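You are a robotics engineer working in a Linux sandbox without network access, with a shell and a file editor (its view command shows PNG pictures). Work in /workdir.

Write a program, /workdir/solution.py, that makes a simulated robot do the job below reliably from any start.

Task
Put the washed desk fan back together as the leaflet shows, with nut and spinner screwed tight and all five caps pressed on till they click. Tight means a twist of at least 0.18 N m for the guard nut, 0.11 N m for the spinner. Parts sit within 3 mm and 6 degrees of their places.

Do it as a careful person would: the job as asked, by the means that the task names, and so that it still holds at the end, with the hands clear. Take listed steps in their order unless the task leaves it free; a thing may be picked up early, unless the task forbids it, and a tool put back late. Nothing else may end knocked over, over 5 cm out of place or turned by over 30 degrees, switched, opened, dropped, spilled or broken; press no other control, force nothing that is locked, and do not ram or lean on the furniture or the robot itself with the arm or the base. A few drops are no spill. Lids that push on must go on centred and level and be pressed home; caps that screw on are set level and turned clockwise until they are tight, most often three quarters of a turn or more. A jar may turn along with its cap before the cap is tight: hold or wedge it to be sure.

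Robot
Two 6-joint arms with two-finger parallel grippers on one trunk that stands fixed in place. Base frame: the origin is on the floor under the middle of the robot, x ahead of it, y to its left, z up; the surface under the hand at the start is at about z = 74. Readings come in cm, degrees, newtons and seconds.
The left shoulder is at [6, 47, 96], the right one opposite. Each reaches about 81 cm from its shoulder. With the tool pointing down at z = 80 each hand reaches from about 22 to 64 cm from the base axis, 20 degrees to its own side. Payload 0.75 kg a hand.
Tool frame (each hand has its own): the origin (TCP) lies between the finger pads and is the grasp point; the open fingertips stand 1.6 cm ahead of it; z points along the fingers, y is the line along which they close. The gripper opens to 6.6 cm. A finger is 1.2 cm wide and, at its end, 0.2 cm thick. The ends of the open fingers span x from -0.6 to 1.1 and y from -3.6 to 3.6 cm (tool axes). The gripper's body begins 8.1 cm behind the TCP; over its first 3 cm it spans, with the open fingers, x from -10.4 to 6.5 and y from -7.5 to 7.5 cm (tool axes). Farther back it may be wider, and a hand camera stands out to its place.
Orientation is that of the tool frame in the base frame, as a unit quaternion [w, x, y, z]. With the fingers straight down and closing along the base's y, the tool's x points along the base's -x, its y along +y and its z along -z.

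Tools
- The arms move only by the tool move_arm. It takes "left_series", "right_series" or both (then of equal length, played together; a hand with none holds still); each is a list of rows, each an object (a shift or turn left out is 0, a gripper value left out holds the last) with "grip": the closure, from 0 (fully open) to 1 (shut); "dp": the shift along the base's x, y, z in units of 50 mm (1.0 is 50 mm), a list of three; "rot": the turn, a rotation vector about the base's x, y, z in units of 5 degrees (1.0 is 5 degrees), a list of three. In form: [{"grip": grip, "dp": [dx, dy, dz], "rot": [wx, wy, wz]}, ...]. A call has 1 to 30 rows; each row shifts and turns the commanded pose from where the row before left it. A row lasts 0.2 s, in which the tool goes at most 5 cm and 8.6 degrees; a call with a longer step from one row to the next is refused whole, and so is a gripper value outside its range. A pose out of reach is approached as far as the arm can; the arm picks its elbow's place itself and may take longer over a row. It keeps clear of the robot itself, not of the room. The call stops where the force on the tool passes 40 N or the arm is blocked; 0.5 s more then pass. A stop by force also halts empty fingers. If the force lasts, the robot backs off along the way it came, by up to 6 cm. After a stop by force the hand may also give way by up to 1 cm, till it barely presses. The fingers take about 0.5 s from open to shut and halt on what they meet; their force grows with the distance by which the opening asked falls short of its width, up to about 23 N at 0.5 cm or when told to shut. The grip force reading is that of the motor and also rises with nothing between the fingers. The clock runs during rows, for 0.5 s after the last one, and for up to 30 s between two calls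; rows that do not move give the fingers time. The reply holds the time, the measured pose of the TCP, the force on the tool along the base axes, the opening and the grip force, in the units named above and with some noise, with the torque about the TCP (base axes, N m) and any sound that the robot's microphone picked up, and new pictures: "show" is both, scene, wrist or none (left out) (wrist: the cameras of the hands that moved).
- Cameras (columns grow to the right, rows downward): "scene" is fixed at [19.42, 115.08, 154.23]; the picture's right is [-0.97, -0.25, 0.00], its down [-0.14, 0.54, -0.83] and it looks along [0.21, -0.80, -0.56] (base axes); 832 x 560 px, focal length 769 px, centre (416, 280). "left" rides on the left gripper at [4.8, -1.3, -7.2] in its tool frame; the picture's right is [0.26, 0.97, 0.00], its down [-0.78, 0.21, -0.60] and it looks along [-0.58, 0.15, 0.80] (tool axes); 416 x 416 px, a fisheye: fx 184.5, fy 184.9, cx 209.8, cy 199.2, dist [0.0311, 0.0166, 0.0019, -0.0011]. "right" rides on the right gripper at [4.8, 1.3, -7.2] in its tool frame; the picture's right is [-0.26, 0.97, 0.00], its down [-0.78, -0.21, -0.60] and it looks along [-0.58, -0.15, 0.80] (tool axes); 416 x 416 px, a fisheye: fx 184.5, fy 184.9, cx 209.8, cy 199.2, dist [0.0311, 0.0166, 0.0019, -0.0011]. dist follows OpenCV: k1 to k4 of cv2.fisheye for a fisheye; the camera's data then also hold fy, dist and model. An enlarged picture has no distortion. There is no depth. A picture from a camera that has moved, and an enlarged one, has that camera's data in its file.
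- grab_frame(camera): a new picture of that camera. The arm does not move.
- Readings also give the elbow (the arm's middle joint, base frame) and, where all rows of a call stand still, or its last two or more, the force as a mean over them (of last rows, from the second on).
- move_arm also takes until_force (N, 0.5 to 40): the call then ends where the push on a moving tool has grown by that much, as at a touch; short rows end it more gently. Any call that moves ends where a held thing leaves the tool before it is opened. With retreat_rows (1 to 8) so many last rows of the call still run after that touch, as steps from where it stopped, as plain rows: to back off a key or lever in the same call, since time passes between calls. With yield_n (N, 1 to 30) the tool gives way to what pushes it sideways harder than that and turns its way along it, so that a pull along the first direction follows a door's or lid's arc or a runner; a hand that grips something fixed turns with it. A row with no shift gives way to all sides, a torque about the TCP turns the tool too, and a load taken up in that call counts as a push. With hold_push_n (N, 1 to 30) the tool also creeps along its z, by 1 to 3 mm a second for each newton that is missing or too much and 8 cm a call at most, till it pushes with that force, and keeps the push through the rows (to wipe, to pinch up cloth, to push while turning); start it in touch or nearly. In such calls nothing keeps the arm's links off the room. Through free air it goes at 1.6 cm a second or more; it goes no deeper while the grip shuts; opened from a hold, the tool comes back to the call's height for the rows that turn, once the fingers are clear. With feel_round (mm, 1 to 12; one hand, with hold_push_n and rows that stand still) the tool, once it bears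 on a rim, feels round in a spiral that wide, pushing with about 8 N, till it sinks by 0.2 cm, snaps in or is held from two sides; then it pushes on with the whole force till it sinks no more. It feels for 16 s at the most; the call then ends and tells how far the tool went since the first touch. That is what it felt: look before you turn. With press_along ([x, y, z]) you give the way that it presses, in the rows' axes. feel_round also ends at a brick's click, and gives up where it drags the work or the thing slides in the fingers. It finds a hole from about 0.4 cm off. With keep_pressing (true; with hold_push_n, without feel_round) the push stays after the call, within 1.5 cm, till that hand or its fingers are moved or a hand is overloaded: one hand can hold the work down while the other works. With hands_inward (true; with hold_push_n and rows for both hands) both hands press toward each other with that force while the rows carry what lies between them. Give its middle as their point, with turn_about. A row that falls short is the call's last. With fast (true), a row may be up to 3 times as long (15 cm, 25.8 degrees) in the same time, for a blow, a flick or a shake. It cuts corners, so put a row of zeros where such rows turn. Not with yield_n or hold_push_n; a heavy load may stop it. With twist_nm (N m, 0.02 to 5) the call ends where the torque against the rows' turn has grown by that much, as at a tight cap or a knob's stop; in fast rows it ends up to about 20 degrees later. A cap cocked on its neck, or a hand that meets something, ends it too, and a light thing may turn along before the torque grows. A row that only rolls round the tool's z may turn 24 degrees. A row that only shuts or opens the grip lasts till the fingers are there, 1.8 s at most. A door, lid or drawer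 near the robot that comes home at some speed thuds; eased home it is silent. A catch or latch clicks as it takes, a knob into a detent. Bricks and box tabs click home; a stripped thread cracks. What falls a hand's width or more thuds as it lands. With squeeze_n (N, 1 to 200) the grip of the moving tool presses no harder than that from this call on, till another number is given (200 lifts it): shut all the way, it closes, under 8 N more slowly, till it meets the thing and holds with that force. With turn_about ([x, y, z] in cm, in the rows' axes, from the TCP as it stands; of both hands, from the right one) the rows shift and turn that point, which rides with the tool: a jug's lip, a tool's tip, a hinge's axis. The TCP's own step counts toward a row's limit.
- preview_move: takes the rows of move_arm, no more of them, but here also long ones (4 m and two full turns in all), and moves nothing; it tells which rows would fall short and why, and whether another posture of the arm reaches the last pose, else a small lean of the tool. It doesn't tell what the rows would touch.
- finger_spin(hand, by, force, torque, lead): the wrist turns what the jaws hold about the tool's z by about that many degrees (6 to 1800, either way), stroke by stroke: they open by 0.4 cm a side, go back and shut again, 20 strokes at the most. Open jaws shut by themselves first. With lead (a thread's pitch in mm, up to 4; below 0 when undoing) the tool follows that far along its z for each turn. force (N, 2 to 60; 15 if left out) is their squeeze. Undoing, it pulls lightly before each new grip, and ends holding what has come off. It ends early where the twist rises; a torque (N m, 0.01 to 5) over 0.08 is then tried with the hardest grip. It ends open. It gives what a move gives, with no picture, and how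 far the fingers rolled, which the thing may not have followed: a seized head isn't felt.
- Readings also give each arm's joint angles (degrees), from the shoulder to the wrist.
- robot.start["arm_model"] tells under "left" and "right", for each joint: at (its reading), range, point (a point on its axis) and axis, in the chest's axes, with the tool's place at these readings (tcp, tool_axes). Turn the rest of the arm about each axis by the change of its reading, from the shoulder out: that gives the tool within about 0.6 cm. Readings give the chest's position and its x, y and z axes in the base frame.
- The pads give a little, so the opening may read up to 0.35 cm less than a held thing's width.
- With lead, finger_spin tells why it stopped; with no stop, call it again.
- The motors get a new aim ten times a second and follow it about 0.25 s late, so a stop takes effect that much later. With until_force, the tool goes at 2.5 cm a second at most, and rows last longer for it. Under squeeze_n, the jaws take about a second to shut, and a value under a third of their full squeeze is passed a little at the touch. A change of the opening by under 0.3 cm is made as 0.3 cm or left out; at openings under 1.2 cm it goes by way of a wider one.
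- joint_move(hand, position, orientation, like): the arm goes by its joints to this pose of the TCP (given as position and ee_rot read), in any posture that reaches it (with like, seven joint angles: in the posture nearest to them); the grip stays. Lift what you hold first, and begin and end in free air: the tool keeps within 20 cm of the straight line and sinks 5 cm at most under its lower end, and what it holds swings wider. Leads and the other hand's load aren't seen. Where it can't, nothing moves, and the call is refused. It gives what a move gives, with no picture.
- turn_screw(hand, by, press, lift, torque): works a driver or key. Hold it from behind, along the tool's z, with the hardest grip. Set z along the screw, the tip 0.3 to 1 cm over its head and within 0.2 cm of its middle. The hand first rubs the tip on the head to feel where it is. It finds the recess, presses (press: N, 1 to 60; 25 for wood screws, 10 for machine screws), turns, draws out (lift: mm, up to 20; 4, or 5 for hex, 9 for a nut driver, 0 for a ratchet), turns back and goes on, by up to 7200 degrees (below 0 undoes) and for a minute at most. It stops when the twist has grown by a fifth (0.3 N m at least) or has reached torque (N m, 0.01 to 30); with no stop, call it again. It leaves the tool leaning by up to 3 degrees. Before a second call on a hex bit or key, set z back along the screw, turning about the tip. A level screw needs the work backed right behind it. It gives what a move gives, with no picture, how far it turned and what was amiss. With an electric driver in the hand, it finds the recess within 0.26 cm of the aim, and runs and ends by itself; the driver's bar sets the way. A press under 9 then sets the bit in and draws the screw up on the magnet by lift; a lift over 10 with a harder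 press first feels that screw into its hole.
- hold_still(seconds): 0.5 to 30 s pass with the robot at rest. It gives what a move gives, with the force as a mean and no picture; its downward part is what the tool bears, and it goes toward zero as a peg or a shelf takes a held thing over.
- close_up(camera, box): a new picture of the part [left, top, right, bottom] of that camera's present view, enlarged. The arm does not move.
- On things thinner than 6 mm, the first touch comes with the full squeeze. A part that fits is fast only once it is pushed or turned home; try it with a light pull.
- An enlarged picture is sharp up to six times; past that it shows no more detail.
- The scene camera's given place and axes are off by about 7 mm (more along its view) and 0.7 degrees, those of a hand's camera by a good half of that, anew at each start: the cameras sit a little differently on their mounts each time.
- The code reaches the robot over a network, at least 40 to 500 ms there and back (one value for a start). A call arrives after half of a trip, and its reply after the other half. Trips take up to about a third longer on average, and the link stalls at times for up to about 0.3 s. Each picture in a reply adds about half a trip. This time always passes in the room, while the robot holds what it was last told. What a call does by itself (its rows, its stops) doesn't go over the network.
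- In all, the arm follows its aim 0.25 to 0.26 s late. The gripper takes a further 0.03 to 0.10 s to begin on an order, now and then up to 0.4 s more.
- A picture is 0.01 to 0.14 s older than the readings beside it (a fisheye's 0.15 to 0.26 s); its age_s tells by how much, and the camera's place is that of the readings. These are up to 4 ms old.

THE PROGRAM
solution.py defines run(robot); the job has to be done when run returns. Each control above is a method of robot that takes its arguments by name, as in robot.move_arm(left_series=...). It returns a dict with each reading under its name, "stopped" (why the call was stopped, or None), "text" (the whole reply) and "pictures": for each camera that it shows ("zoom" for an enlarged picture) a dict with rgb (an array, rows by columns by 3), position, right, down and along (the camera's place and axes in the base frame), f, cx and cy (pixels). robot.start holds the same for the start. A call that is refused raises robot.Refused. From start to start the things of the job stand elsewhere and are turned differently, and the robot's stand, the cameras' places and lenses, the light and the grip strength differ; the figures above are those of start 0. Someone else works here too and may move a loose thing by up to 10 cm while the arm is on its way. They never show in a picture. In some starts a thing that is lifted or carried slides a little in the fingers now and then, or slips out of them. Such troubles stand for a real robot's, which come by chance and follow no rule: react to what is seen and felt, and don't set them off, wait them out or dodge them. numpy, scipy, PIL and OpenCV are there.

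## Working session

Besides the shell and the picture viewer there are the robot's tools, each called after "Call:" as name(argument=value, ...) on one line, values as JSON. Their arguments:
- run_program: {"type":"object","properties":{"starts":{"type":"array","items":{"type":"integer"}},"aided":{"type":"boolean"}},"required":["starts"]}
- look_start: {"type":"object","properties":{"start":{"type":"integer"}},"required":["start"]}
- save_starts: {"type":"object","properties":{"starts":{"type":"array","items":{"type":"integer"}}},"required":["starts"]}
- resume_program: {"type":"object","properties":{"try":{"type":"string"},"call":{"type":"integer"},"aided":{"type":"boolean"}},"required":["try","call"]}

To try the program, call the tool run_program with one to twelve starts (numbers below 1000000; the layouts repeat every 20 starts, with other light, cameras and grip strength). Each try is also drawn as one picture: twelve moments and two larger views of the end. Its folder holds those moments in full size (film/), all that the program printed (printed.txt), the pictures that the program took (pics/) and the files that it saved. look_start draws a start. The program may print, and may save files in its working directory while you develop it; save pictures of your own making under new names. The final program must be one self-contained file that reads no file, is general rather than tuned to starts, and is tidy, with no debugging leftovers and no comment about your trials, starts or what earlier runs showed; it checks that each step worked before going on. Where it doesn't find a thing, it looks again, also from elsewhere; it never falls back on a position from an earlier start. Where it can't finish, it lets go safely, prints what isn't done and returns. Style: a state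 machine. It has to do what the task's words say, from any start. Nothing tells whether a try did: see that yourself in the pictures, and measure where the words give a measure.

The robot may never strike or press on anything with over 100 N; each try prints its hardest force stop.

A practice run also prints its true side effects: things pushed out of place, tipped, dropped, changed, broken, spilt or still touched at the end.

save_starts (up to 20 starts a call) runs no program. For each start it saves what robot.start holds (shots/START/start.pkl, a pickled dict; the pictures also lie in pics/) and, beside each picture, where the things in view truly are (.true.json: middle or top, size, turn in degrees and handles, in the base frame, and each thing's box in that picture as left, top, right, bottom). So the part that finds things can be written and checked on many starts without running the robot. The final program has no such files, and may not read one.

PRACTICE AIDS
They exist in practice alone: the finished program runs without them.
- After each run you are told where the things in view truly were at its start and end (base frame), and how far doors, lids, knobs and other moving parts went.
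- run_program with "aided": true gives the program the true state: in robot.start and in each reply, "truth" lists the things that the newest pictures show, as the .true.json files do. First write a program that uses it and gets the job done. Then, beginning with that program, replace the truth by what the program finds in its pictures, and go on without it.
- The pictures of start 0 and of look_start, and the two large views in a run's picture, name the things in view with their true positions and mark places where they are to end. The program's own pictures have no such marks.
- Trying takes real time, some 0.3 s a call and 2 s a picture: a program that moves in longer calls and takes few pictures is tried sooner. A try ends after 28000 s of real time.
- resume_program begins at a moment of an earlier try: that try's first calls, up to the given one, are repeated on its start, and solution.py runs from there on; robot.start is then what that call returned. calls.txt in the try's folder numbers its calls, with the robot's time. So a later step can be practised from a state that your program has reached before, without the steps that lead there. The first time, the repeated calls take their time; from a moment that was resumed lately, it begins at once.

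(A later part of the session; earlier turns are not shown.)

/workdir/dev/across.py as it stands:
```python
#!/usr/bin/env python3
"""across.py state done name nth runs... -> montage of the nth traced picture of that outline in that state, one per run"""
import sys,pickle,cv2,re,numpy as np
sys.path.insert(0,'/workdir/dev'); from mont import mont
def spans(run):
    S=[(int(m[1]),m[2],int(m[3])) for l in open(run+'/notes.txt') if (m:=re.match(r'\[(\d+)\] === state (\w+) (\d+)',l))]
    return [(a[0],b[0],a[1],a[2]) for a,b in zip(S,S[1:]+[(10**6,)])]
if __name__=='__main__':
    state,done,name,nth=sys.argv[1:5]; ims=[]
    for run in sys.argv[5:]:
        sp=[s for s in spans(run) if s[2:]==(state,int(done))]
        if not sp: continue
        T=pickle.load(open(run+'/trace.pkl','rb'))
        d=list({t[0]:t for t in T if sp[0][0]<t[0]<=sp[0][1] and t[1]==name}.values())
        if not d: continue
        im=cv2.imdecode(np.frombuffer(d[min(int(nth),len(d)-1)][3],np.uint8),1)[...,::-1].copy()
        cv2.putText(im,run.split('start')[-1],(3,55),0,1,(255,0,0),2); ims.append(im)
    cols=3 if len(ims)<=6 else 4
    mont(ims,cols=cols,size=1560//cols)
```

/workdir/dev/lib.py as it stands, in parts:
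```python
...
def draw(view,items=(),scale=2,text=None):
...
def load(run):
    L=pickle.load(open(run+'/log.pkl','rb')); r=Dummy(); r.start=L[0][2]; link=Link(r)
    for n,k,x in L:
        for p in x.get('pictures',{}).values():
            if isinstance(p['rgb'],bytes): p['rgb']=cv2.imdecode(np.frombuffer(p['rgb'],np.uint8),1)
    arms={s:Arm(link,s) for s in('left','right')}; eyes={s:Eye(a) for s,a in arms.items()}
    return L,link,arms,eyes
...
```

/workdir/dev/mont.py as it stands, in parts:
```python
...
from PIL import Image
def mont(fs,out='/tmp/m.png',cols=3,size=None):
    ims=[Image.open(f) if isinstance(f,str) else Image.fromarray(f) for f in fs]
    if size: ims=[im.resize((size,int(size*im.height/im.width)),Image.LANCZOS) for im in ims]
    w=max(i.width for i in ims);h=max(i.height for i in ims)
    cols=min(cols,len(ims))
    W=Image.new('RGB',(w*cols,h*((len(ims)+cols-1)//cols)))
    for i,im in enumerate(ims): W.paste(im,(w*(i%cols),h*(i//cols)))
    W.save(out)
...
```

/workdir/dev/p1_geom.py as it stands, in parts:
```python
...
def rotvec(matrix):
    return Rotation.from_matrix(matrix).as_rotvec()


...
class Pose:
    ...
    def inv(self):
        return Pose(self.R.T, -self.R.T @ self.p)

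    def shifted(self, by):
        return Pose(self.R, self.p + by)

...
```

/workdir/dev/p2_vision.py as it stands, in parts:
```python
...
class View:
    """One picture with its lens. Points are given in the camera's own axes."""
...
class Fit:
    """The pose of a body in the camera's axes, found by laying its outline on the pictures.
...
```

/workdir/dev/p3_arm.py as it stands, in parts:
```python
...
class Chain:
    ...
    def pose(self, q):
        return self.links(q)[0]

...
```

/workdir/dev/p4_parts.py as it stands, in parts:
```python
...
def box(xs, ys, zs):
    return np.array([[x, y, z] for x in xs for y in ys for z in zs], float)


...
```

```bash
cd /workdir/dev && cat p3_arm.py p4_parts.py
```

```text
# ---------------------------------------------------------------- arms

JOINTS = [0, 1, 3, 4, 5, 6]


class Trouble(Exception):
    """A step did not go as planned."""


class NotFound(Trouble):
    def __init__(self, part):
        super().__init__(f"the {part.name} is not to be found")


def quaternion_pose(position, wxyz):
    return Pose(Rotation.from_quat(np.roll(wxyz, -1)).as_matrix(), position)


def camera_pose(picture):
    axes = np.array([picture["right"], picture["down"], picture["along"]]).T
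    return Pose(Rotation.from_matrix(axes).as_matrix(), picture["position"])


class Chain:
    """The joints of one arm. Angles are in degrees."""

    def __init__(self, model, chest):
        self.rest = np.array(model["at"])[JOINTS]
        self.limits = np.array(model["range"])[JOINTS].T
        self.points = chest(np.array(model["point"])[JOINTS])
        self.axes = unit(np.array(model["axis"])[JOINTS] @ chest.R.T)
        self.tool = chest @ Pose(Rotation.from_matrix(np.array(model["tool_axes"]).T).as_matrix(), model["tcp"])
        self.shoulder = self.points[1]
        self.hand_length = norm(self.tool.p - self.points[4])

    def links(self, q):
        """The tool's pose, and how it shifts (cm) and turns (degrees) for a degree of each joint."""
        link, axes, points = Pose(), [], []
        for axis, point, angle in zip(self.axes, self.points, np.radians(q - self.rest)):
            axes.append(link.R @ axis)
            points.append(link(point))
            link = link @ Pose().turned(turn(axis * angle), point)
        tool = link @ self.tool
        return tool, np.vstack([np.radians(np.cross(axes, tool.p - points)).T, np.transpose(axes)])

    def pose(self, q):
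        return self.links(q)[0]

    def solve(self, goal, start):
        """The angles near start that bring the tool to goal; a straight wrist is not rolled far for it."""
        q, weight, stay = np.array(start, float), np.array([1, 1, 1, 0.3, 0.3, 0.3]), 1e-4
        for _ in range(60):
            tool, jacobian = self.links(q)
            error = weight * np.r_[goal.p - tool.p, np.degrees(rotvec(goal.R @ tool.R.T))]
            jacobian = jacobian * weight[:, None]
            pull = np.array([0, 0, 0, stay, 0, 0])
            step = np.linalg.solve(jacobian.T @ jacobian + np.diag(pull + 1e-4), jacobian.T @ error - pull * q)
            q = np.clip(q + step / max(1, abs(step).max() / 15), *self.limits)
            if abs(step).max() < 1e-3:
                break
        return q

    def posture(self, goal):
        """The angles for goal with the elbow up and the wrist bent forward."""
        swing = wrap(heading(self.to_wrist(goal)) - heading(self.to_wrist(self.tool)))
        q = self.solve(goal, [self.rest[0] + self.axes[0, 2] * swing, 30, 80, 0, 60, 0])
        return q if q[4] > 0 else np.r_[q[:3], wrap(q[3] + 180), -q[4], wrap(q[5] + 180)]

    def to_wrist(self, goal):
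        return goal.p - self.hand_length * goal.axis - self.shoulder

    def stretch(self, goal):
        """How far from the shoulder the wrist is with the tool at goal."""
        return norm(self.to_wrist(goal))


class Link:
    """The line to the robot, with its newest readings and whether a click was heard."""

    def __init__(self, robot):
        self.robot, self.readings = robot, dict(robot.start)
        self.clicked = self.swaying = False

    def call(self, control, **arguments):
        try:
            reply = getattr(self.robot, control)(**arguments)
        except self.robot.Refused as refusal:
            raise Trouble(f"{control} was refused: {refusal}") from refusal
        self.readings.update(reply)
        self.clicked |= any(sound in str(reply.get("heard")) for sound in ("click", "snap"))
        self.swaying = control in ("move_arm", "joint_move")
        return reply

    def rest(self):
        """Let the arm come to rest, so that a picture and the readings agree."""
        if self.swaying:
            self.call("hold_still", seconds=0.5)


class Arm:
    """One arm, steered by its true pose.

    The true joint angles are the readings plus offset. Each joint stops short of its command by a
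    dead band and sags under its load; commands lead by as much, and both are learnt while moving.
    """

    GIVE = np.array([0.9, 0.22, 0.22, 1.0, 0.55, 2.0])

    def __init__(self, link, side):
        self.link, self.side = link, side
        start = link.readings
        self.chain = Chain(start["arm_model"][side], Pose(np.transpose(start["chest axes"]), start["chest position"]))
        self.aim = self.read_pose()
        self.mount = self.chain.pose(self.q).inv() @ camera_pose(start["pictures"][side])
        self.offset = np.zeros(6)
        self.sag = np.array([0, 0.4, 0.5, 0, 0, 0])
        self.band = np.array([0.13, 0.81, 0.38, 0.17, 0.15, 0.12])

    def reading(self, name):
        return self.link.readings[f"{self.side}_{name}"]

    def read_pose(self):
        return quaternion_pose(self.reading("position"), self.reading("ee_rot"))

    @property
    def q(self):
        """The joint readings, sharpened by the finer reading of the position."""
        q = np.array(self.reading("joint angles"))[JOINTS]
        tool, jacobian = self.chain.links(q)
        shift = jacobian[:3]
        return q + shift.T @ np.linalg.solve(shift @ shift.T + 0.02 * np.eye(3), self.reading("position") - tool.p)

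    @property
    def tool(self):
        return self.chain.pose(self.q + self.offset)

    @property
    def camera(self):
        return self.tool @ self.mount

    @property
    def opening(self):
        return self.reading("opening")

    def command(self, q, sense, load):
        """The pose to ask for, so that joints moving in this sense come to rest at q."""
        jacobian = self.chain.links(q)[1]
        lever = np.array([0, -np.degrees(jacobian[2, 1]) / 50 - 1.05, 0, 0, 0, 0])
        torque = np.degrees(jacobian[:3].T @ load) / 100
        return self.chain.pose(q - self.sag - 1.4 * lever + sense * (self.band + 0.7 * lever) + self.GIVE * torque)

    def send(self, aims, grip=None, **options):
        """Play these commanded poses, one row each unless they lie too far apart."""
        rows, last = [], self.aim
        for aim in aims:
            shift, spin = (aim.p - last.p) / 5, np.degrees(rotvec(aim.R @ last.R.T)) / 5
            n = int(max(norm(shift) / 0.98, norm(spin) / 1.7)) + 1
            rows += [{"dp": (shift / n).tolist(), "rot": (spin / n).tolist()} for _ in range(n)]
            last = aim
        if grip is not None:
            rows[0]["grip"] = grip
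        for first in range(0, len(rows), 30):
            reply = self.link.call("move_arm", **{f"{self.side}_series": rows[first:first + 30]}, **options)
            if "out of reach" in reply["text"]:
                reply = {**reply, "stopped": "fell short"}
            if reply["stopped"]:
                self.aim = self.read_pose()
                return reply
        self.aim = last
        return reply

    def follow(self, path, free=True, load=np.zeros(3), relax=True, **options):
        """Move the joint readings along path. In free air, learn from where they come to rest."""
        steps = np.diff([self.q, *path], axis=0)
        senses = np.clip(steps * len(path) / 0.06, -1, 1)
        aims = [self.command(self.q, 0.8 * senses[0], load)]
        aims += [self.command(q, sense, load) for q, sense in zip(path, senses)]
        if relax:
            aims += [aims[-1], aims[-1], self.command(path[-1], 0.3 * senses[-1], load)]
        reply = self.send(aims, **options)
        if free and not reply["stopped"]:
            miss = np.clip(self.q - path[-1], -1, 1) * abs(senses[-1])
            self.sag = self.sag + 0.4 * miss
            self.band = np.clip(self.band - 0.1 * miss * senses[-1], 0.05, 1.2)
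        return reply

    def line(self, goal, step=1.0):
        """Joint readings along the straight way to goal."""
        start, q = self.tool, self.q + self.offset
        shift, spin = goal.p - start.p, rotvec(goal.R @ start.R.T)
        n = int(max(norm(shift), norm(spin) * 25) / step) + 1
        path = []
        for share in np.arange(1, n + 1) / n:
            q = self.chain.solve(Pose(turn(spin * share) @ start.R, start.p + shift * share), q)
            path.append(q - self.offset)
        return path

    def glide(self, goal, step=1.0, **options):
        """Go straight to goal."""
        self.check(self.follow(self.line(goal, step), **options))

    def travel(self, goal, pace=4.0, **options):
        """Go to goal by the shortest way of the joints, easing in and out."""
        start, end = self.q, self.chain.posture(goal) - self.offset
        n = int(max(abs(end - start) * [1.6, 1.6, 1, 1, 1, 1]) / pace) + 2
        shares = np.sin(np.arange(1, n + 1) / n * np.pi / 2) ** 2
        self.check(self.follow(start + shares[:, None] * (end - start), **options))

    def check(self, reply):
        if reply["stopped"]:
            raise Trouble(f"the {self.side} arm {reply['stopped']}")

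    def synchronise(self):
        """Give the arm a commanded pose that is known, where it takes one."""
        aim = self.read_pose().shifted(UP)
        with suppress(Trouble):
            self.link.call("joint_move", hand=self.side, position=aim.p.tolist(), orientation=self.reading("ee_rot"),
                           like=self.reading("joint angles"))
            self.aim = aim


def hand_axes(azimuth, lean):
    """The hand pointing down and leaning toward azimuth, with its jaws closing level."""
    return turn_z(azimuth) @ turn(np.radians([0, -lean, 0])) @ np.diag([-1.0, 1, -1])



# ---------------------------------------------------------------- the hand and the fan's parts
# Lengths are in cm. A part's origin is the middle of its underside.

TABLE, TRAY_FLOOR = 74.0, 0.36
PINS = toward(45.0 + 90 * np.arange(4)) * 9.8
SPOKES = toward(np.arange(28) * 360 / 28)


def box(xs, ys, zs):
    return np.array([[x, y, z] for x in xs for y in ys for z in zs], float)


def disc(radius, low, high, at=(0, 0, 0)):
    rim = toward(np.arange(12) * 30.0) * 1.04 * radius + at
    return np.vstack([rim + UP * low, rim + UP * high])


def ring_pieces(level):
    """Convex pieces of a guard's ring with its four ears."""
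    arcs = [np.vstack([ends * radius + UP * z for radius in (8.25, 9.0) for z in (level, level + 0.4)])
            for ends in np.stack([SPOKES, np.roll(SPOKES, 1, 0)], 1)]
    return arcs + [disc(1.1, level, level + 0.6, pin) for pin in PINS]


def hand_pieces(opening):
    """Convex pieces of the hand in the tool's axes, the two fingers first."""
    h = opening / 2
    blade = np.vstack([box((-0.14, 0.82), (h, h + 0.26), [1.6]), box((-2.3, 2.1), (h, h + 2.8), [-4.5])])
    carriage = box((-2.8, 2.8), (h, h + 2.8), (-4.5, -8))
    mirror = np.array([1, -1, 1])
    return [blade, blade * mirror, carriage, carriage * mirror, box((-2.9, 2.9), (-7.5, 7.5), (-8, -11)),
            box((-11.5, -2.9), (-3, 3), (-10, -14.5))]


def fingers_outline(opening, eye):
    o, h = Outline(eye), opening / 2
    for side in (np.array([1, 1, 1]), np.array([1, -1, 1])):
        for a, b, outward, n in (((0.82, h + 0.26, 1.6), (1.435, h + 1.52, -1.4), (0, 1, 1), 14),
                                 ((0.82, h, 1.6), (-0.14, h, 1.6), (0, 0, 1), 8),
                                 ((-0.14, h, 1.6), (-1.2, h + 0.29, -1.4), (-1, -1, 0), 14)):
            o.add(np.linspace(a, b, n + 2)[1:-1] * side, unit(np.subtract(b, a)) * side, outward * side, DARK)
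    return o


def add_square(o, half, low, high, look, n, hole=False):
    corners = toward(45.0 + (-90 if hole else 90) * np.arange(5)) * half * np.sqrt(2)
    for a, b in zip(corners, corners[1:]):
        o.flat_wall(a, b, low, high, look, n)


def shaft_outline(eye):
    o = Outline(eye)
    o.cylinder(0.403, 12.05, 15.78, ANY, 20)
    o.circle(0.3, 16, ANY, 16)
    return o


def neck_outline(eye):
    o = shaft_outline(eye)
    o.cylinder(1.46, 10.25, 11.5, ANY, 30)
    o.circle(1.305, 11.75, ANY, 30)
    o.cylinder(0.705, 11.75, 12.05, ANY, 24)
    return o


def motor_outline(eye):
    o = neck_outline(eye)
    o.round_wall(7.2, 0.1, 0.85, ANY, 60)
    o.cylinder(3.59, 6.5, 9.87, ANY, 60)
    add_square(o, 1.69, 10.0, 10.2, DARK, 16)
    return o


def rim_outline(eye):
    """The ring of the rear guard with its four pins."""
    o = Outline(eye)
    o.round_wall(8.9, 3.2, 3.6, LIGHT, 112, seen=abs(wrap(np.arange(112) * 360 / 112 - 45, 90)) > 8)
    o.round_wall(8.3, 3.2, 3.6, LIGHT, 112, hole=True)
    for pin in PINS:
        out = unit(pin)
        across = np.cross(UP, out) * 0.87
        tab = [out * 9 - across, out * 10.68 - across, out * 10.68 + across, out * 9 + across]
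        for a, b in zip(tab, tab[1:]):
            o.flat_wall(a, b, 3.2, 3.6, LIGHT, 6)
        o.cylinder(0.3, 3.6, 4.86, ANY, 10, at=pin)
    return o


def rear_guard_outline(eye):
    o = rim_outline(eye)
    o.round_wall(3.6, 0, 0.35, LIGHT, 64)
    add_square(o, 1.78, 0, 0.35, LIGHT, 12, hole=True)
    for out in SPOKES:
        knee = out * 7.21 + UP * 0.76
        o.wire(out * 3.6 + UP * 0.28, knee, 3)
        o.wire(knee, out * 8.59 + UP * 3.46, 2)
    return o


def hub_outline(eye):
    """The middle of the front guard."""
    o = Outline(eye)
    o.cylinder(2.4, 3.4, 3.7, LIGHT, 56)
    o.cylinder(1.6, 3.7, 4.58, ANY, 40)
    o.circle(1.48, 4.7, ANY, 24)
    return o


def front_guard_outline(eye):
    o = hub_outline(eye)
    o.round_wall(8.9, 0, 0.4, LIGHT, 112, seen=abs(wrap(np.arange(112) * 360 / 112 - 45, 90)) > 6)
    o.round_wall(8.3, 0, 0.4, LIGHT, 112, hole=True)
    for pin in PINS:
        o.round_wall(0.9, 0, 0.4, LIGHT, 20, at=pin, seen=abs(wrap(np.arange(20) * 18 - heading(pin))) < 130)
        o.round_wall(0.385, 0, 0.4, LIGHT, 10, at=pin, hole=True)
    for out in SPOKES:
        knee = out * 7.39 + UP * 2.75
        o.wire(out * 2.4 + UP * 3.59, knee, 4)
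        o.wire(knee, out * 8.7 + UP * 0.38, 2)
    return o


def pin_outline(eye):
    """What stands out of an eyelet."""
    o = Outline(eye)
    o.flanks(0.303, 14.0, 14.86, ANY, 16)
    o.solid(0.303, 14.0, 14.86)
    o.circle(0.303, 14.86, ANY, 24)
    o.circle(0.16, 15.0, ANY, 16)
    return o


def nut_outline(eye):
    o = Outline(eye)
    o.cylinder(2.604, 0, 1.355, ANY, 90)
    o.circle(1.514, 1.355, ANY, 60)
    return o


def rotor_outline(eye):
    o = Outline(eye)
    o.cylinder(1.802, 0, 2.6, ANY, 60)
    o.circle(1.601, 2.8, ANY, 50)
    o.circle(0.46, 2.8, DARK, 40)
    return o


def spinner_outline(eye):
    o = Outline(eye)
    o.cylinder(1.409, 0, 1.2, ANY, 80)
    return o


def locking_cap_outline(eye):
    o = Outline(eye)
    o.cylinder(0.853, 0, 1.3, RED, 60)
    o.circle(0.651, 1.5, ANY, 40)
    return o


def centre_cap_outline(eye):
    o = Outline(eye)
    o.cylinder(2.103, 0, 1.15, BLUE, 90)
    o.circle(1.901, 1.35, ANY, 60)
    return o


def stack(*bodies):
    """The outline of bodies above one another, each given by its outline and its height."""
    def outline(eye):
        o = Outline(eye)
        for body in bodies:
            o.include(*body)
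        return o
    return outline


def columns(*sizes, at=((0, 0),)):
    """Upright columns (x, y, top, radius) of these sizes (top, radius) at these places."""
    return [[*place[:2], *size] for place in at for size in sizes]


def grasp_pose(point, azimuth, lean):
    """The hand with its pads across the upright line through point, and its lowest corner at that height."""
    axes = hand_axes(azimuth, lean)
    on_line, lowest = axes @ [0.33 + 0.012 * lean, 0, 1.6], axes @ [0.82, 0, 1.6]
    return Pose(axes, point - [on_line[0], on_line[1], lowest[2]])


def middle_grasps(height, azimuths=(0,)):
    return [grasp_pose(UP * height, azimuth, lean) for azimuth in azimuths for lean in range(6, 47, 4)]


def rim_grasps():
    """Grasps on the rear guard's ring, between two spokes and away from the pins."""
    angles = (np.arange(-2, 2) + 0.5) * 360 / 28
    return [grasp_pose(toward(angle) * 8.6 + UP * 2.7, angle - 90, 0) for angle in angles]


@dataclass
class Sign:
    """How a part stands out from above: at the height level, cue is higher by clear in the band inner than in outer."""
    cue: Callable
    level: float
    inner: tuple
    outer: tuple
    clear: float


@dataclass(eq=False)
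class Part:
    """A kind of part. Its grasps are poses of the hand in its axes, where it is as wide as width.

    A round part looks alike in every turn. Any other does so after a quarter turn, and has its key at that radius.
    Of a part that hides less than its hull, frame holds the convex pieces that do.
    """
    name: str
    outline: Callable
    sign: Sign
    columns: list
    width: float
    grasps: list
    key: float = 0.0
    floor: float = TABLE + TRAY_FLOOR
    frame: tuple = ()

    @property
    def hull(self):
        return disc(max(np.hypot(x, y) + radius for x, y, _, radius in self.columns), 0, self.height)

    @property
    def height(self):
        return max(column[2] for column in self.columns)


REAR_GUARD = Part("rear guard", rear_guard_outline, Sign(wiriness, 3.0, (0, 9.2), (10, 12), 0.02),
                  columns((5, 10.5)), 0.6, rim_grasps(), key=2.0, frame=(disc(3.6, 0, 0.35), *ring_pieces(3.2)))
NUT = Part("guard nut", nut_outline, Sign(dullness, 1.0, (1.6, 2.5), (3.2, 4.0), 0.25),
           columns((1.4, 2.6)), 5.2, middle_grasps(0.3))
ROTOR = Part("rotor", rotor_outline, Sign(blueness, 1.2, (0, 7.0), (7.0, 9.0), 0.2),
             columns((2.8, 7.0)), 3.6, middle_grasps(2.1), frame=(disc(6.6, 0.6, 1.6),))
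SPINNER = Part("spinner", spinner_outline, Sign(brightness, 0.9, (0, 1.4), (2.0, 2.8), 0.15),
               columns((1.6, 1.4)), 2.8, middle_grasps(0.3))
FRONT_GUARD = Part("front guard", front_guard_outline, Sign(wiriness, 0.8, (0, 9.2), (10, 12), 0.02),
                   columns((4.7, 10.5)), 3.2, middle_grasps(3.9, range(0, 90, 10)), key=9.8,
                   frame=(disc(2.4, 3.4, 4.7), *ring_pieces(0)))
LOCKING_CAP = Part("locking cap", locking_cap_outline, Sign(redness, 0.8, (0, 0.9), (1.5, 2.3), 0.4),
                   columns((1.5, 0.85)), 1.7, middle_grasps(0.6))
CENTRE_CAP = Part("centre cap", centre_cap_outline, Sign(blueness, 0.8, (0, 2.1), (2.6, 3.6), 0.3),
                  columns((1.4, 2.1)), 4.2, middle_grasps(0.35))

# The fan as it grows.
MOTOR = Part("fan", motor_outline, Sign(darkness, 10.5, (0, 1.7), (2.6, 3.5), 0.3),
             columns((2.2, 7.2), (10, 4.6), (11.75, 1.5), (16, 0.4)), 2.9, middle_grasps(10.5, range(0, 90, 10)),
             key=2.0, floor=TABLE)
OPEN_FAN = replace(MOTOR, outline=stack((rim_outline, 10)),
                   columns=MOTOR.columns + columns((13.6, 0.8), at=8.4 * SPOKES) + columns((15, 0.5), at=PINS))
BLADED_FAN = replace(OPEN_FAN, sign=replace(ROTOR.sign, level=13.3, clear=0.1),
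                     columns=OPEN_FAN.columns + columns((14.3, 7.0)))
SHUT_FAN = replace(BLADED_FAN, outline=stack((front_guard_outline, 13.6)),
                   columns=columns((14, 8.9), (14.7, 8.4), (15.3, 8.1), (15.9, 7.8), (16.5, 7.5), (16.9, 5.5),
                                   (17.3, 2.4), (18.3, 1.6)) + columns((15.5, 0.5), (14, 0.9), at=PINS))


@dataclass(eq=False)
class Step:
    """One picture of the leaflet: part goes onto the fan, where guide is the outline of what takes it.

    Its underside meets the guide at the height entry, drops to rest, and is then screwed or pressed down to seat.
    """
    part: Part
    fan: Part
    guide: Callable
    entry: float
    rest: float
    seat: float
    fastening: str = ""
    twist: float = 0.0
    pin: tuple = (0, 0, 0)


STEPS = [
    Step(REAR_GUARD, MOTOR, motor_outline, 10.3, 10.0, 10.0),
    Step(NUT, OPEN_FAN, neck_outline, 11.75, 11.15, 10.35, "screw", twist=0.18),
    Step(ROTOR, OPEN_FAN, stack((shaft_outline, 0), (nut_outline, 10.35)), 16.0, 12.05, 12.05),
    Step(SPINNER, BLADED_FAN, stack((shaft_outline, 0), (rotor_outline, 12.05)), 16.0, 15.65, 14.85, "screw", twist=0.11),
    Step(FRONT_GUARD, BLADED_FAN, OPEN_FAN.outline, 15.0, 13.6, 13.6),
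    *(Step(LOCKING_CAP, SHUT_FAN, pin_outline, 15.0, 14.15, 14.0, "press", pin=pin) for pin in PINS),
    Step(CENTRE_CAP, SHUT_FAN, stack((hub_outline, 13.6)), 18.3, 17.45, 17.3, "press"),
]

# A cap whose pin is too far for the hand that fetches it is set on the hub, for the other hand to take.
HAND_OVER = Step(LOCKING_CAP, SHUT_FAN, STEPS[-1].guide, 18.3, 18.3, 18.3)
```

```bash
cd /workdir/dev && cat p5_eye.py p6_hand.py
```

```text
# ---------------------------------------------------------------- looking

EASY_STRETCH = 53.0


class Eye:
    """The camera on one hand; seat is its pose there. Other poses are given in the room."""

    def __init__(self, arm):
        self.arm, self.link, self.seat = arm, arm.link, arm.mount
        self.lens = View(self.link.readings["pictures"][arm.side])

    def picture(self):
        self.link.rest()
        return self.link.call("grab_frame", camera=self.arm.side)["pictures"][self.arm.side]

    def find_seat(self):
        """See by the fingers in its picture where the camera truly sits."""
        views, outline = [View(self.picture())], partial(fingers_outline, self.arm.opening)
        guesses = [self.seat.shifted(by).inv() for by in box(*[(-0.7, 0, 0.7)] * 3)]
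        fit = max((Fit(views, outline, guess, [0.3] * 6) for guess in guesses), key=lambda one: one.share)
        note('seat', fit.share, fit.pose.inv().p - self.seat.p)  #dev
        if fit.share < 0.82:
            raise Trouble(f"the {self.arm.side} camera does not make out the fingers")
        self.arm.mount = self.seat = fit.pose.inv()

    def view(self, picture, behind=()):
        """The picture without what lies behind the fingers and these other convex pieces in the tool's axes."""
        view = View(picture)
        for piece in [*hand_pieces(self.arm.opening)[:4], *behind]:
            view.hide(self.arm.mount.inv()(piece))
        return view

    def wide(self, behind=()):
        return self.view(self.picture(), behind)

    def close(self, points, margin=0.12, behind=()):
        """An enlarged picture that takes in these points."""
        self.link.rest()
        seen = self.arm.camera.inv()(points)
        flat = np.clip(seen[:, :2] / np.maximum(seen[:, 2:], 0.1), -1.8, 1.8)
        middle, half = (flat.min(0) + flat.max(0)) / 2, max(np.ptp(flat, axis=0).max() * (0.5 + margin), 0.19)
        corners = self.lens.project(box(middle[0] + [-half, half], middle[1] + [-half, half], [1])) + 0.5
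        frame = [corners[:2, 0].max(), corners[::2, 1].max(), corners[2:, 0].min(), corners[1::2, 1].min()]
        size = len(self.lens.rgb)
        low = np.clip(frame[:2], 0, size - 30)
        frame = np.r_[low, np.clip(frame[2:], low + 30, size)]
        reply = self.link.call("close_up", camera=self.arm.side, box=frame.tolist())
        return self.view(reply["pictures"]["zoom"], behind)

    def viewpoint(self, point, distance, swing=0.0, lean=10.0):
        """A pose of the hand from which the camera sees point past the fingers."""
        chain, past_fingers = self.arm.chain, 12
        outward = heading(point - chain.shoulder)
        place = point - distance * hand_axes(outward + swing, lean + past_fingers)[:, 2]
        while True:
            axes = hand_axes(heading(point - place), angle_between(point - place, -UP) - past_fingers)
            pose = Pose(axes, place - axes @ self.arm.mount.p)
            if chain.stretch(pose) < EASY_STRETCH:
                return pose
            place = place - unit(chain.to_wrist(pose) * [1, 1, 0.3])

    def extent(self, outline, place):
        return place(outline(place.inv()(self.arm.camera.p)).edges()[0])

    def fit(self, views, outline, guess, slack, yaws=(0,)):
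        """The best fit from these turns of the guess; its place and upright are its pose in the room."""
        camera = self.arm.camera
        best = max((Fit(views, outline, camera.inv() @ guess @ Pose(turn_z(yaw)), slack) for yaw in yaws),
                   key=lambda fit: fit.share)
        best.place = camera @ best.pose
        best.upright = best.place.levelled(best.edges[0].mean(0))
        trace(self, views, outline, guess, best)  #dev
        return best

    def sight(self, outline, guess, slack, behind=(), least=0.5):
        """The fit of a body that is near the guess, or None."""
        points = self.extent(outline, guess)
        views = [self.wide(behind)] if np.ptp(points[:, 0]) > 10 else []
        views.append(self.close(points, behind=behind))
        fit = self.fit(views, outline, guess, slack)
        if fit.share < 0.7:
            rough = self.fit(views, outline, guess, np.multiply(slack, 3))
            fit = max(fit, self.fit(views, outline, rough.place, slack), key=lambda one: one.share + 0.05 * (one is fit))
        return fit if fit.share > least and fit.count > 25 else None

    def recognise(self, part, wide, guess):
        """Fit a part whose place is known roughly, and whose turn not at all."""
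        views = [wide, self.close(self.extent(part.outline, guess), 0.12 if part.key else 0.3)]
        if not part.key:
            fit = self.fit(views, part.outline, guess, [0.4, 0.4, 0.05, 0.3, 0.3, 0])
            return self.fit(views[1:], part.outline, fit.place, [0.1, 0.1, 0.1, 0.3, 0.3, 0])
        fit = self.fit(views[:1], part.outline, guess, [1.2, 1.2, 1.5, 4, 4, 12], (0, 30, 60))
        fit = self.fit(views, part.outline, fit.place, [0.5, 0.5, 0.8, 3, 3, 5], np.arange(7) * 90 / 7)
        fit = self.fit(views, part.outline, fit.place, [0.1, 0.1, 0.05, 0.3, 0.3, 1], (0, fit.best_turn()))
        return self.fit(views, part.outline, fit.place, [0.2, 0.2, 0.4, 2, 2, 2])

    def spots(self, part, wide):
        """Where a picture suggests that this part lies, the likeliest place first."""
        sign = part.sign
        places, scores = Plan(wide, self.arm.camera, part.floor + sign.level).spots(sign.cue, sign.inner, sign.outer)
        return places[scores > sign.clear] + UP * part.floor

    def find(self, kinds, last=None):
        """The fit of a thing of one of these kinds that lies where it was seen last or anywhere in view, or None."""
        wide = self.wide()
        for part in kinds:
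            for place in ([last.p] if last else []) + list(self.spots(part, wide)[:6]):
                fit = self.recognise(part, wide, Pose(p=place))
                if fit.share > 0.62 and fit.count > 40 and fit.place.tilt < 15 and abs(fit.place.p[2] - place[2]) < 3:
                    return fit
        return None


class Calibration:
    """Finds each arm's joint offsets and the turn of its camera from parts seen from several postures."""

    SPREAD = np.array([1.5, 0.5, 0.5, 3, 1.5, 2.5, 0.3, 0.3, 0.3])

    def __init__(self, arms):
        self.arms, self.landmarks, self.sightings = arms, [], []

    def add(self, arm, fit):
        near = [i for i, mark in enumerate(self.landmarks) if norm(mark.p - fit.place.p) < 6]
        if not near:
            self.landmarks.append(fit.place.levelled())
        index = near[0] if near else len(self.landmarks) - 1
        seen = arm.camera.inv() @ fit.place.squared_with(self.landmarks[index])
        self.sightings.append((self.arms.index(arm), index, arm.q, seen, np.hypot(fit.doubt, [0.04] * 3 + [0.15] * 3)))

    def unpack(self, x):
        of_arms, of_landmarks = x[:18].reshape(2, 9), x[18:].reshape(-1, 4)
        mounts = [Pose(turn(np.radians(v[6:]))) @ arm.eye.seat for arm, v in zip(self.arms, of_arms)]
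        marks = [Pose(mark.R @ turn_z(v[3]), mark.p + v[:3]) for mark, v in zip(self.landmarks, of_landmarks)]
        return of_arms[:, :6], mounts, marks

    def errors(self, x):
        """How far each sighting lies off its landmark, in units of its doubt."""
        offsets, mounts, marks = self.unpack(x)
        errors = []
        for a, index, q, seen, doubt in self.sightings:
            error = marks[index].inv() @ self.arms[a].chain.pose(q + offsets[a]) @ mounts[a] @ seen
            errors.append(np.r_[error.p, np.degrees(rotvec(error.R))] / doubt)
        return errors

    def misfit(self, x):
        heights = np.array([mark.p[2] for mark in self.landmarks]) + x[20::4] - TABLE - TRAY_FLOOR / 2
        return np.concatenate([x / np.r_[self.SPREAD, self.SPREAD, [10] * (len(x) - 18)], heights / 0.5, *self.errors(x)])

    def solve(self):
        """Correct the arms. Returns where the newest sighting lies, and how many of that arm's sightings agree."""
        x = np.zeros(18 + 4 * len(self.landmarks))
        for loss in ("soft_l1", "cauchy"):
            x = least_squares(self.misfit, x, loss=loss, f_scale=2.0, max_nfev=25).x
        for arm, offset, mount in zip(self.arms, *self.unpack(x)[:2]):
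            arm.offset, arm.mount = offset, mount
        note('calib', x[:9], x[9:18], 'res', np.linalg.norm(self.errors(x), axis=1).round(1))  #dev
        a, _, q, seen, _ = self.sightings[-1]
        arm = self.arms[a]
        agreeing = sum(sighting[0] == a and norm(error) < 6 for sighting, error in zip(self.sightings, self.errors(x)))
        return (arm.chain.pose(q + arm.offset) @ arm.mount @ seen).levelled(), agreeing


# ---------------------------------------------------------------- handling

def surface(corners):
    """Points all over the convex body with these corners."""
    steps = np.linspace(0, 0.5, 3)[:, None, None, None]
    return np.unique((corners[:, None] * steps + corners[None] * (1 - steps)).reshape(-1, 3), axis=0)


def standing(part, place):
    """The columns of a part at this place."""
    return [[*place(column[:3]), column[3]] for column in part.columns]


def gaps(points, obstacles):
    """How far each point keeps from obstacles, which are columns: x, y, top, radius."""
    obstacles = np.array(obstacles)
    beside = level_distance(points[:, None], obstacles[:, :3]) - obstacles[:, 3]
    return np.maximum(beside, points[:, None, 2] - obstacles[:, 2]).min(1)


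class Hand(Arm):
    """An arm with its camera and the part that it holds: load is that part's pose in the tool's axes."""

    def __init__(self, link, side):
        super().__init__(link, side)
        self.eye = Eye(self)
        self.span = self.opening
        self.inward = -np.sign(self.chain.shoulder[1])
        self.part = self.load = None

    @property
    def held(self):
        return self.tool @ self.load

    @property
    def in_the_way(self):
        """Convex pieces of the held part, in the tool's axes."""
        return [self.load(piece) for piece in self.part.frame or [self.part.hull]] if self.part else []

    @property
    def azimuth(self):
        return heading(self.tool.R[:, 1]) - 90

    def outward(self, point):
        return heading(point - self.chain.shoulder)

    def distance(self, point):
        return level_distance(point, self.chain.shoulder)

    def points(self, opening):
        """Points all over the hand and its camera, in the tool's axes."""
        camera = self.mount(box((-0.85, 0.85), (-0.85, 0.85), (-1.8, 0)))
        return np.vstack([surface(piece) for piece in [*hand_pieces(opening), camera]])

    # -- choosing a grasp

    def strain(self, pose, points, obstacles):
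        """How awkward a pose is: by the stretch of the arm, a rolled or straight wrist and a lack of room."""
        stretch = self.chain.stretch(pose)
        if stretch > EASY_STRETCH + 4 or abs(wrap(heading(pose.R[:, 1]) - 90 - self.outward(pose.p))) > 130:
            return np.inf
        q = self.chain.posture(pose)
        wanted = np.minimum(0.15 + 0.1 * (1.6 - points[:, 2]), 1.2)
        lack = (wanted - gaps(pose(points), obstacles)).max()
        return norm([max(stretch - EASY_STRETCH + 3, 0) / 2, q[3] / 35, max(25 - q[4], 0) / 3, q[5] / 70,
                     max(lack, 0) / 0.2, angle_between(pose.axis, -UP) / 40]) ** 2

    def plan(self, part, places, obstacles):
        """The grasp that suits all these places of a part best, and each place turned as it suits that grasp."""
        points = self.points(part.width + 0.6)

        def alike(place):
            if part.key:
                return [place @ Pose(turn_z(angle)) for angle in range(0, 360, 90)]
            return [Pose(turn_z(self.outward(place.p) + swing), place.p) for swing in range(-90, 91, 15)]

        def easiest(place, grasp):
            return min(((self.strain(one @ grasp, points, obstacles), one) for one in alike(place)), key=lambda x: x[0])

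        options = [(grasp, *zip(*(easiest(place, grasp) for place in places))) for grasp in part.grasps]
        grasp, strains, turned = min(options, key=lambda option: sum(option[1]))
        note('   plan', part.name, 'lean', angle_between(grasp.axis, -UP), 'strain', np.array(strains), 'stretch', np.array([self.chain.stretch(t @ grasp) for t in turned]), [self.chain.posture(t @ grasp)[3:].round() for t in turned])  #dev
        if not np.isfinite(sum(strains)):
            raise Trouble(f"the {part.name} is out of the {self.side} hand's reach")
        return grasp, *turned

    # -- moving

    def nudged(self, pose, by):
        """The pose shifted, and drawn in where the arm would stretch too far."""
        limit = np.clip(self.chain.stretch(pose), EASY_STRETCH, EASY_STRETCH + 2) + 0.5
        pose = pose.shifted(by)
        for _ in range(int(norm(by) / 0.3)):
            if self.chain.stretch(pose) > limit:
                pose = pose.shifted(-0.3 * toward(self.outward(pose.p)))
        return pose

    def raised(self, pose, height):
        return self.nudged(pose, UP * max(height - pose.p[2], 0))

    def lookout(self, azimuth, reach):
        """A pose high over the table, this far from the shoulder."""
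        return Pose(hand_axes(azimuth, 0), self.chain.shoulder + toward(azimuth) * reach + UP * 4)

    def aside(self, pose, points):
        """This pose or one beside it, from which the camera sees these points past the fingers and the load."""
        view = self.eye.wide(self.in_the_way)

        def worth(option):
            rays = unit((option @ self.mount).inv()(points))
            seen = view.shows(view.project(rays)) & (abs(rays[:, :2]).max(1) < 1.5 * rays[:, 2])
            return seen.mean() - 0.015 * norm(option.p - pose.p) - 0.005 * option.p[0]

        shifts = (reach * way for reach in range(0, 15, 2) for way in toward(np.arange(24) * 15.0))
        best = max((self.nudged(pose, shift) for shift in shifts), key=worth); note('aside', best.p - pose.p, worth(best) + 0.015 * norm(best.p - pose.p) + 0.005 * best.p[0]); return best  #dev
        return max((self.nudged(pose, shift) for shift in shifts), key=worth)

    def go(self, goal, obstacles):
        """Travel to goal, as high up as it takes to pass the obstacles."""
        points = self.points(self.opening)
        if self.part:
            points = np.vstack([points, self.load(surface(self.part.hull))])
        for height in TABLE + np.arange(6, 31, 2):
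            up, over = self.raised(self.tool, height), self.raised(goal, height)
            way = np.linspace(self.chain.posture(up), self.chain.posture(over), 14)
            if all(gaps(self.chain.pose(q)(points), obstacles).min() > 1.0 for q in way):
                break
        if norm(up.p - self.tool.p) > 0.1:
            self.glide(up, 1.5, relax=False)
        self.travel(over)
        if norm(over.p - goal.p) > 0.1:
            self.glide(goal, 1.5)

    def park(self, obstacles):
        self.go(Pose(hand_axes(0, 0), self.chain.shoulder + [32, 0, 6]), obstacles)

    def rise(self, by):
        self.glide(self.nudged(self.tool, UP * by), 0.6, free=False)

    def fine_steps(self, body, moves, key):
        """Joint readings for small moves (x, y, z, turn) of a body that rides with the tool.

        The shoulder lifts or lowers it and the wrist does the rest, while friction holds the waist and the elbow.
        """
        tool, jacobian = self.chain.links(self.q + self.offset)
        shifts = jacobian[:3] + np.radians(np.cross(jacobian[3:].T, tool.R @ body.p)).T
        used = np.vstack([shifts, np.radians(jacobian[5]) * key]) * [0, 1, 0, 1, 1, 1]
        wanted = np.multiply(moves, [1, 1, 1, np.radians(key)])
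        return self.q + wanted @ np.linalg.solve(used @ used.T + 0.002 * np.eye(4), used)

    def miss(self, goal, body):
        now = self.tool @ body
        return np.r_[goal.p - now.p, wrap(goal.yaw - now.yaw)]

    def settle(self, goal, body=Pose(), key=0.0, within=0.06):
        """Bring a body that rides with the tool exactly to goal, through free air."""
        self.glide((goal @ body.inv()).shifted(UP * 0.03), 0.6)
        for _ in range(4):
            miss = self.miss(goal, body)
            note('      settle', -miss, angle_between((self.tool @ body).axis, goal.axis))  #dev
            miss[2] *= abs(miss[2]) > 0.12
            if norm(miss[:3]) + abs(miss[3]) * np.radians(key) < within:
                break
            self.check(self.follow(self.fine_steps(body, [0.85 * miss], key)))

    def lower(self, goal, push, stir=0.0):
        """Let the held part down to goal with a push of so many newtons, or stir it round where it is."""
        miss = self.miss(goal, self.load)
        if stir:
            moves = [[*(miss[:2] + stir * way[:2]), 0, miss[3]] for way in [*toward(np.arange(11) * 36.0), np.zeros(3)]]
        else:
            moves = [miss * [0.7, 0.7, share, 0.7] for share in np.linspace(0.2, 1, 5)]
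        self.check(self.follow(self.fine_steps(self.load, moves, self.part.key), free=False, load=-push * UP))
        note('      lower', stir, -self.miss(goal, self.load), self.reading('force'))  #dev

    def swing(self, place, grasp, azimuth, pace, **options):
        """Swing the hand round an upright part to this azimuth, by pace degrees a row."""
        start, q, path = self.azimuth, self.q + self.offset, []
        outward = self.outward(place.p)
        angle = wrap(azimuth - outward) - wrap(start - outward)
        for now in np.linspace(start, start + angle, int(abs(angle) / pace) + 2)[1:]:
            q = self.chain.solve(Pose(turn_z(now), place.p) @ grasp, q)
            path.append(q - self.offset)
        self.check(self.follow(path, relax=False, **options))

    # -- holding

    def set_jaws(self, opening, **options):
        self.check(self.send([self.aim] * 2, grip=float(np.clip(1 - opening / self.span, 0, 1)), **options))

    def holds(self, part):
        return part.width - 0.4 < self.opening < part.width + 0.35

    def grip(self, part, place, squeeze=200):
        """Shut the jaws on a part that lies at place."""
        self.set_jaws(0, squeeze_n=squeeze)
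        note('   grip', part.name, self.opening, self.reading('finger_force'))  #dev
        if not self.holds(part):
            raise Trouble(f"the jaws did not close on the {part.name}")
        self.part, self.load = part, self.tool.inv() @ place

    def release(self, by=0.8):
        self.part = self.load = None
        self.set_jaws(self.opening + by)

    def measure_load(self):
        """See how the part lies in the fingers. Returns whether it is still there."""
        part = self.part
        slack = [0.3, 0.3, 0.5, 4, 4, 2] if part.key else [0.15, 0.15, 0.15, 2, 2, 0]
        fit = self.holds(part) and self.eye.sight(part.outline, self.held, slack)
        if fit:
            self.load = self.tool.inv() @ fit.place
        return bool(fit)

    @property
    def twist(self):
        """The torque (N m) about the upright with which the hand turns clockwise."""
        axis = self.read_pose().axis
        return float(self.reading("wrist_torque") @ axis / axis[2])


class Gauge:
    """Tells when a twist has surely passed a mark, from readings at a few places of each stroke.

    What is read at the same place while the thread runs freely is the friction of the joints.
    """

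    def __init__(self, mark):
        self.mark, self.excess = mark, 0.0
        self.idle = defaultdict(partial(list, [0.0, 0.0]))

    def passed(self, place, twist):
        self.excess = max(self.excess + twist - np.median(self.idle[place]) - self.mark, 0)
        note('      twist', place, twist, np.median(self.idle[place]), self.excess)  #dev
        if not self.excess:
            self.idle[place].append(twist)
        return self.excess > 0.2
```

```bash
cd /workdir && cp -r dev dev_bak_0755 2>/dev/null; du -sh dev_bak_0755; df -h /workdir | tail -1; cat dev/mont.py; python3 - <<'E'
import cv2,numpy as np,glob
ims=[]
for s in (82,91,96,70,98,86):
    im=cv2.imread(f'/workdir/runs/026_start{s}/place.png'); print(s,im.shape)
    cv2.putText(im,str(s),(5,20),0,.7,(0,255,255),2); ims.append(im)
m=np.vstack([np.hstack(ims[i:i+2]) for i in range(0,6,2)])
cv2.imwrite('/tmp/m.png',m)
E
grep -n "seat" runs/026_start93/notes.txt; grep -h "seat" runs/026_start*/notes.txt | awk '{print $3}' | sort -n | tr '\n' ' '
```

```text
448K	dev_bak_0755
/dev/vda        252G  7.6G   74G  10% /
import sys
from PIL import Image
def mont(fs,out='/tmp/m.png',cols=3,size=None):
    ims=[Image.open(f) if isinstance(f,str) else Image.fromarray(f) for f in fs]
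    if size: ims=[im.resize((size,int(size*im.height/im.width)),Image.LANCZOS) for im in ims]
    w=max(i.width for i in ims);h=max(i.height for i in ims)
    cols=min(cols,len(ims))
    W=Image.new('RGB',(w*cols,h*((len(ims)+cols-1)//cols)))
    for i,im in enumerate(ims): W.paste(im,(w*(i%cols),h*(i//cols)))
    W.save(out)
if __name__=='__main__': mont(sys.argv[2:],cols=int(sys.argv[1]))
82 (280, 496, 3)
91 (280, 496, 3)
96 (280, 496, 3)
70 (280, 496, 3)
98 (280, 496, 3)
86 (280, 496, 3)
2:[5] seat 1.0 [-0.44 -0.18  0.47]
37:[43] seat 0.74 [0.01 0.06 0.13]
43:[52] seat 1.0 [-0.   -0.01 -0.02]
78:[90] seat 0.76 [0.   0.06 0.13]
84:[99] seat 1.0 [-0.01  0.   -0.  ]
119:[137] seat 0.75 [0.01 0.06 0.13]
125:[146] seat 1.0 [-0.01 -0.    0.02]
160:[184] seat 0.76 [0.01 0.06 0.11]
166:[193] seat 1.0 [ 0.01  0.01 -0.03]
201:[231] seat 0.77 [0.   0.05 0.15]
207:[240] seat 0.99 [-0.   -0.    0.01]
242:[278] seat 0.75 [-0.    0.05  0.15]
248:[287] seat 1.0 [-0.  0. -0.]
283:[325] seat 0.77 [0.01 0.05 0.13]
0.74 0.75 0.75 0.76 0.76 0.77 0.77 0.88 0.9 0.92 0.92 0.96 0.97 0.97 0.98 0.99 0.99 0.99 1.0 1.0 1.0 1.0 1.0 1.0 1.0 1.0 1.0 1.0 1.0 1.0 1.0 1.0 1.0 1.0 1.0 1.0 
```

View /tmp/m.png

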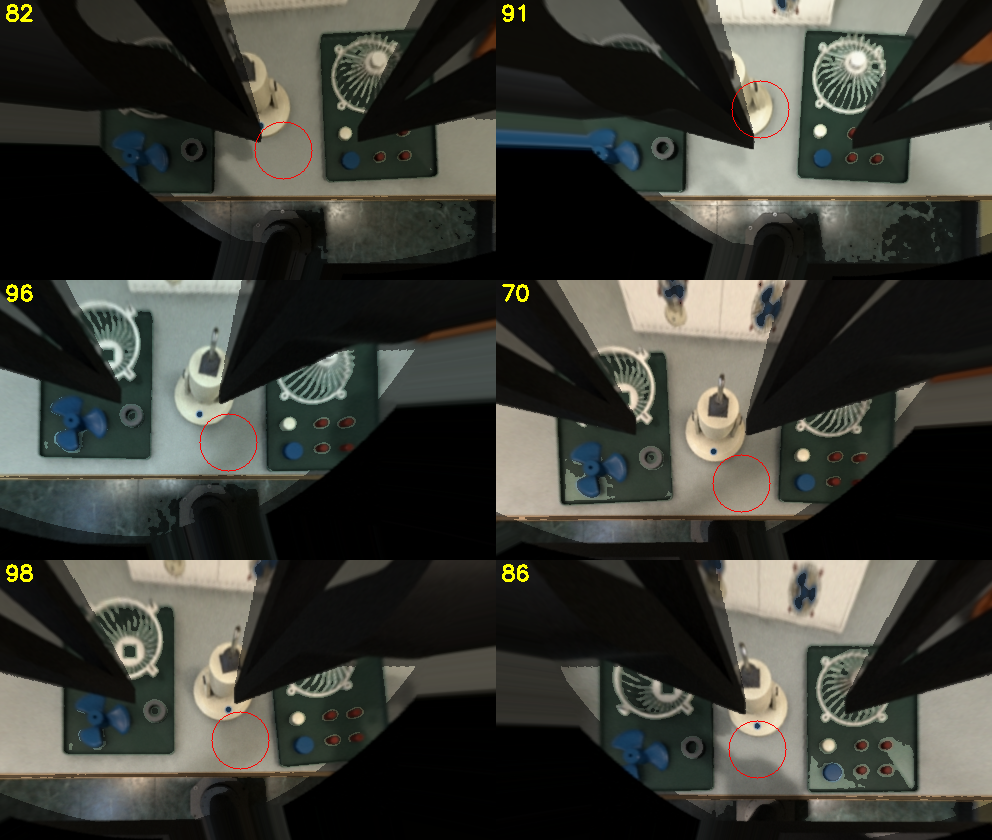

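```bash
cd /workdir && cat > /tmp/a.py <<'E'
exec(open('/workdir/dev/lib.py').read())
L,link,arms,eyes=load('runs/026_start93')
ims=[]
for c,side in((43,'left'),(5,'right')):
    n,k,r=L[c]; 
    for _,_,x in L[:c+1]: link.readings.update(x)
    v=View(r['pictures'][side]); e=eyes[side]
    outline=partial(fingers_outline,arms[side].opening); print(arms[side].opening)
    guesses = [e.seat.shifted(by).inv() for by in box(*[(-0.7, 0, 0.7)] * 3)]
    fits=sorted((Fit([v], outline, g, [0.3] * 6) for g in guesses), key=lambda one: -one.share)
    for f in fits[:6]: print(round(f.share,2),f.pose.inv().p-e.seat.p,np.degrees(rotvec(f.pose.inv().R@e.seat.R.T)))
    ims.append(draw(v,[(outline,fits[0].pose)],3)[100:900,200:1100])
mont(ims,cols=2)
E
python3 /tmp/a.py
```

```text
6.6
0.74 [-0.    0.05  0.15] [-0.04  0.03 -0.01]
0.74 [-0.    0.05  0.15] [-0.06  0.03 -0.02]
0.74 [-0.    0.05  0.15] [-0.04  0.03  0.02]
0.74 [0.01 0.06 0.12] [-0.03  0.03  0.04]
0.74 [0.01 0.06 0.12] [-0.03  0.03  0.01]
0.74 [0.   0.06 0.13] [-0.04  0.03  0.06]
6.6
1.0 [-0.44 -0.18  0.47] [-0.08  0.03  0.01]
1.0 [-0.45 -0.18  0.48] [-0.07  0.04  0.01]
1.0 [-0.44 -0.18  0.46] [-0.07  0.03  0.01]
1.0 [-0.44 -0.18  0.47] [-0.06  0.04  0.02]
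1.0 [-0.45 -0.18  0.48] [-0.05  0.04  0.03]
1.0 [-0.44 -0.18  0.47] [-0.05  0.04  0.03]
```

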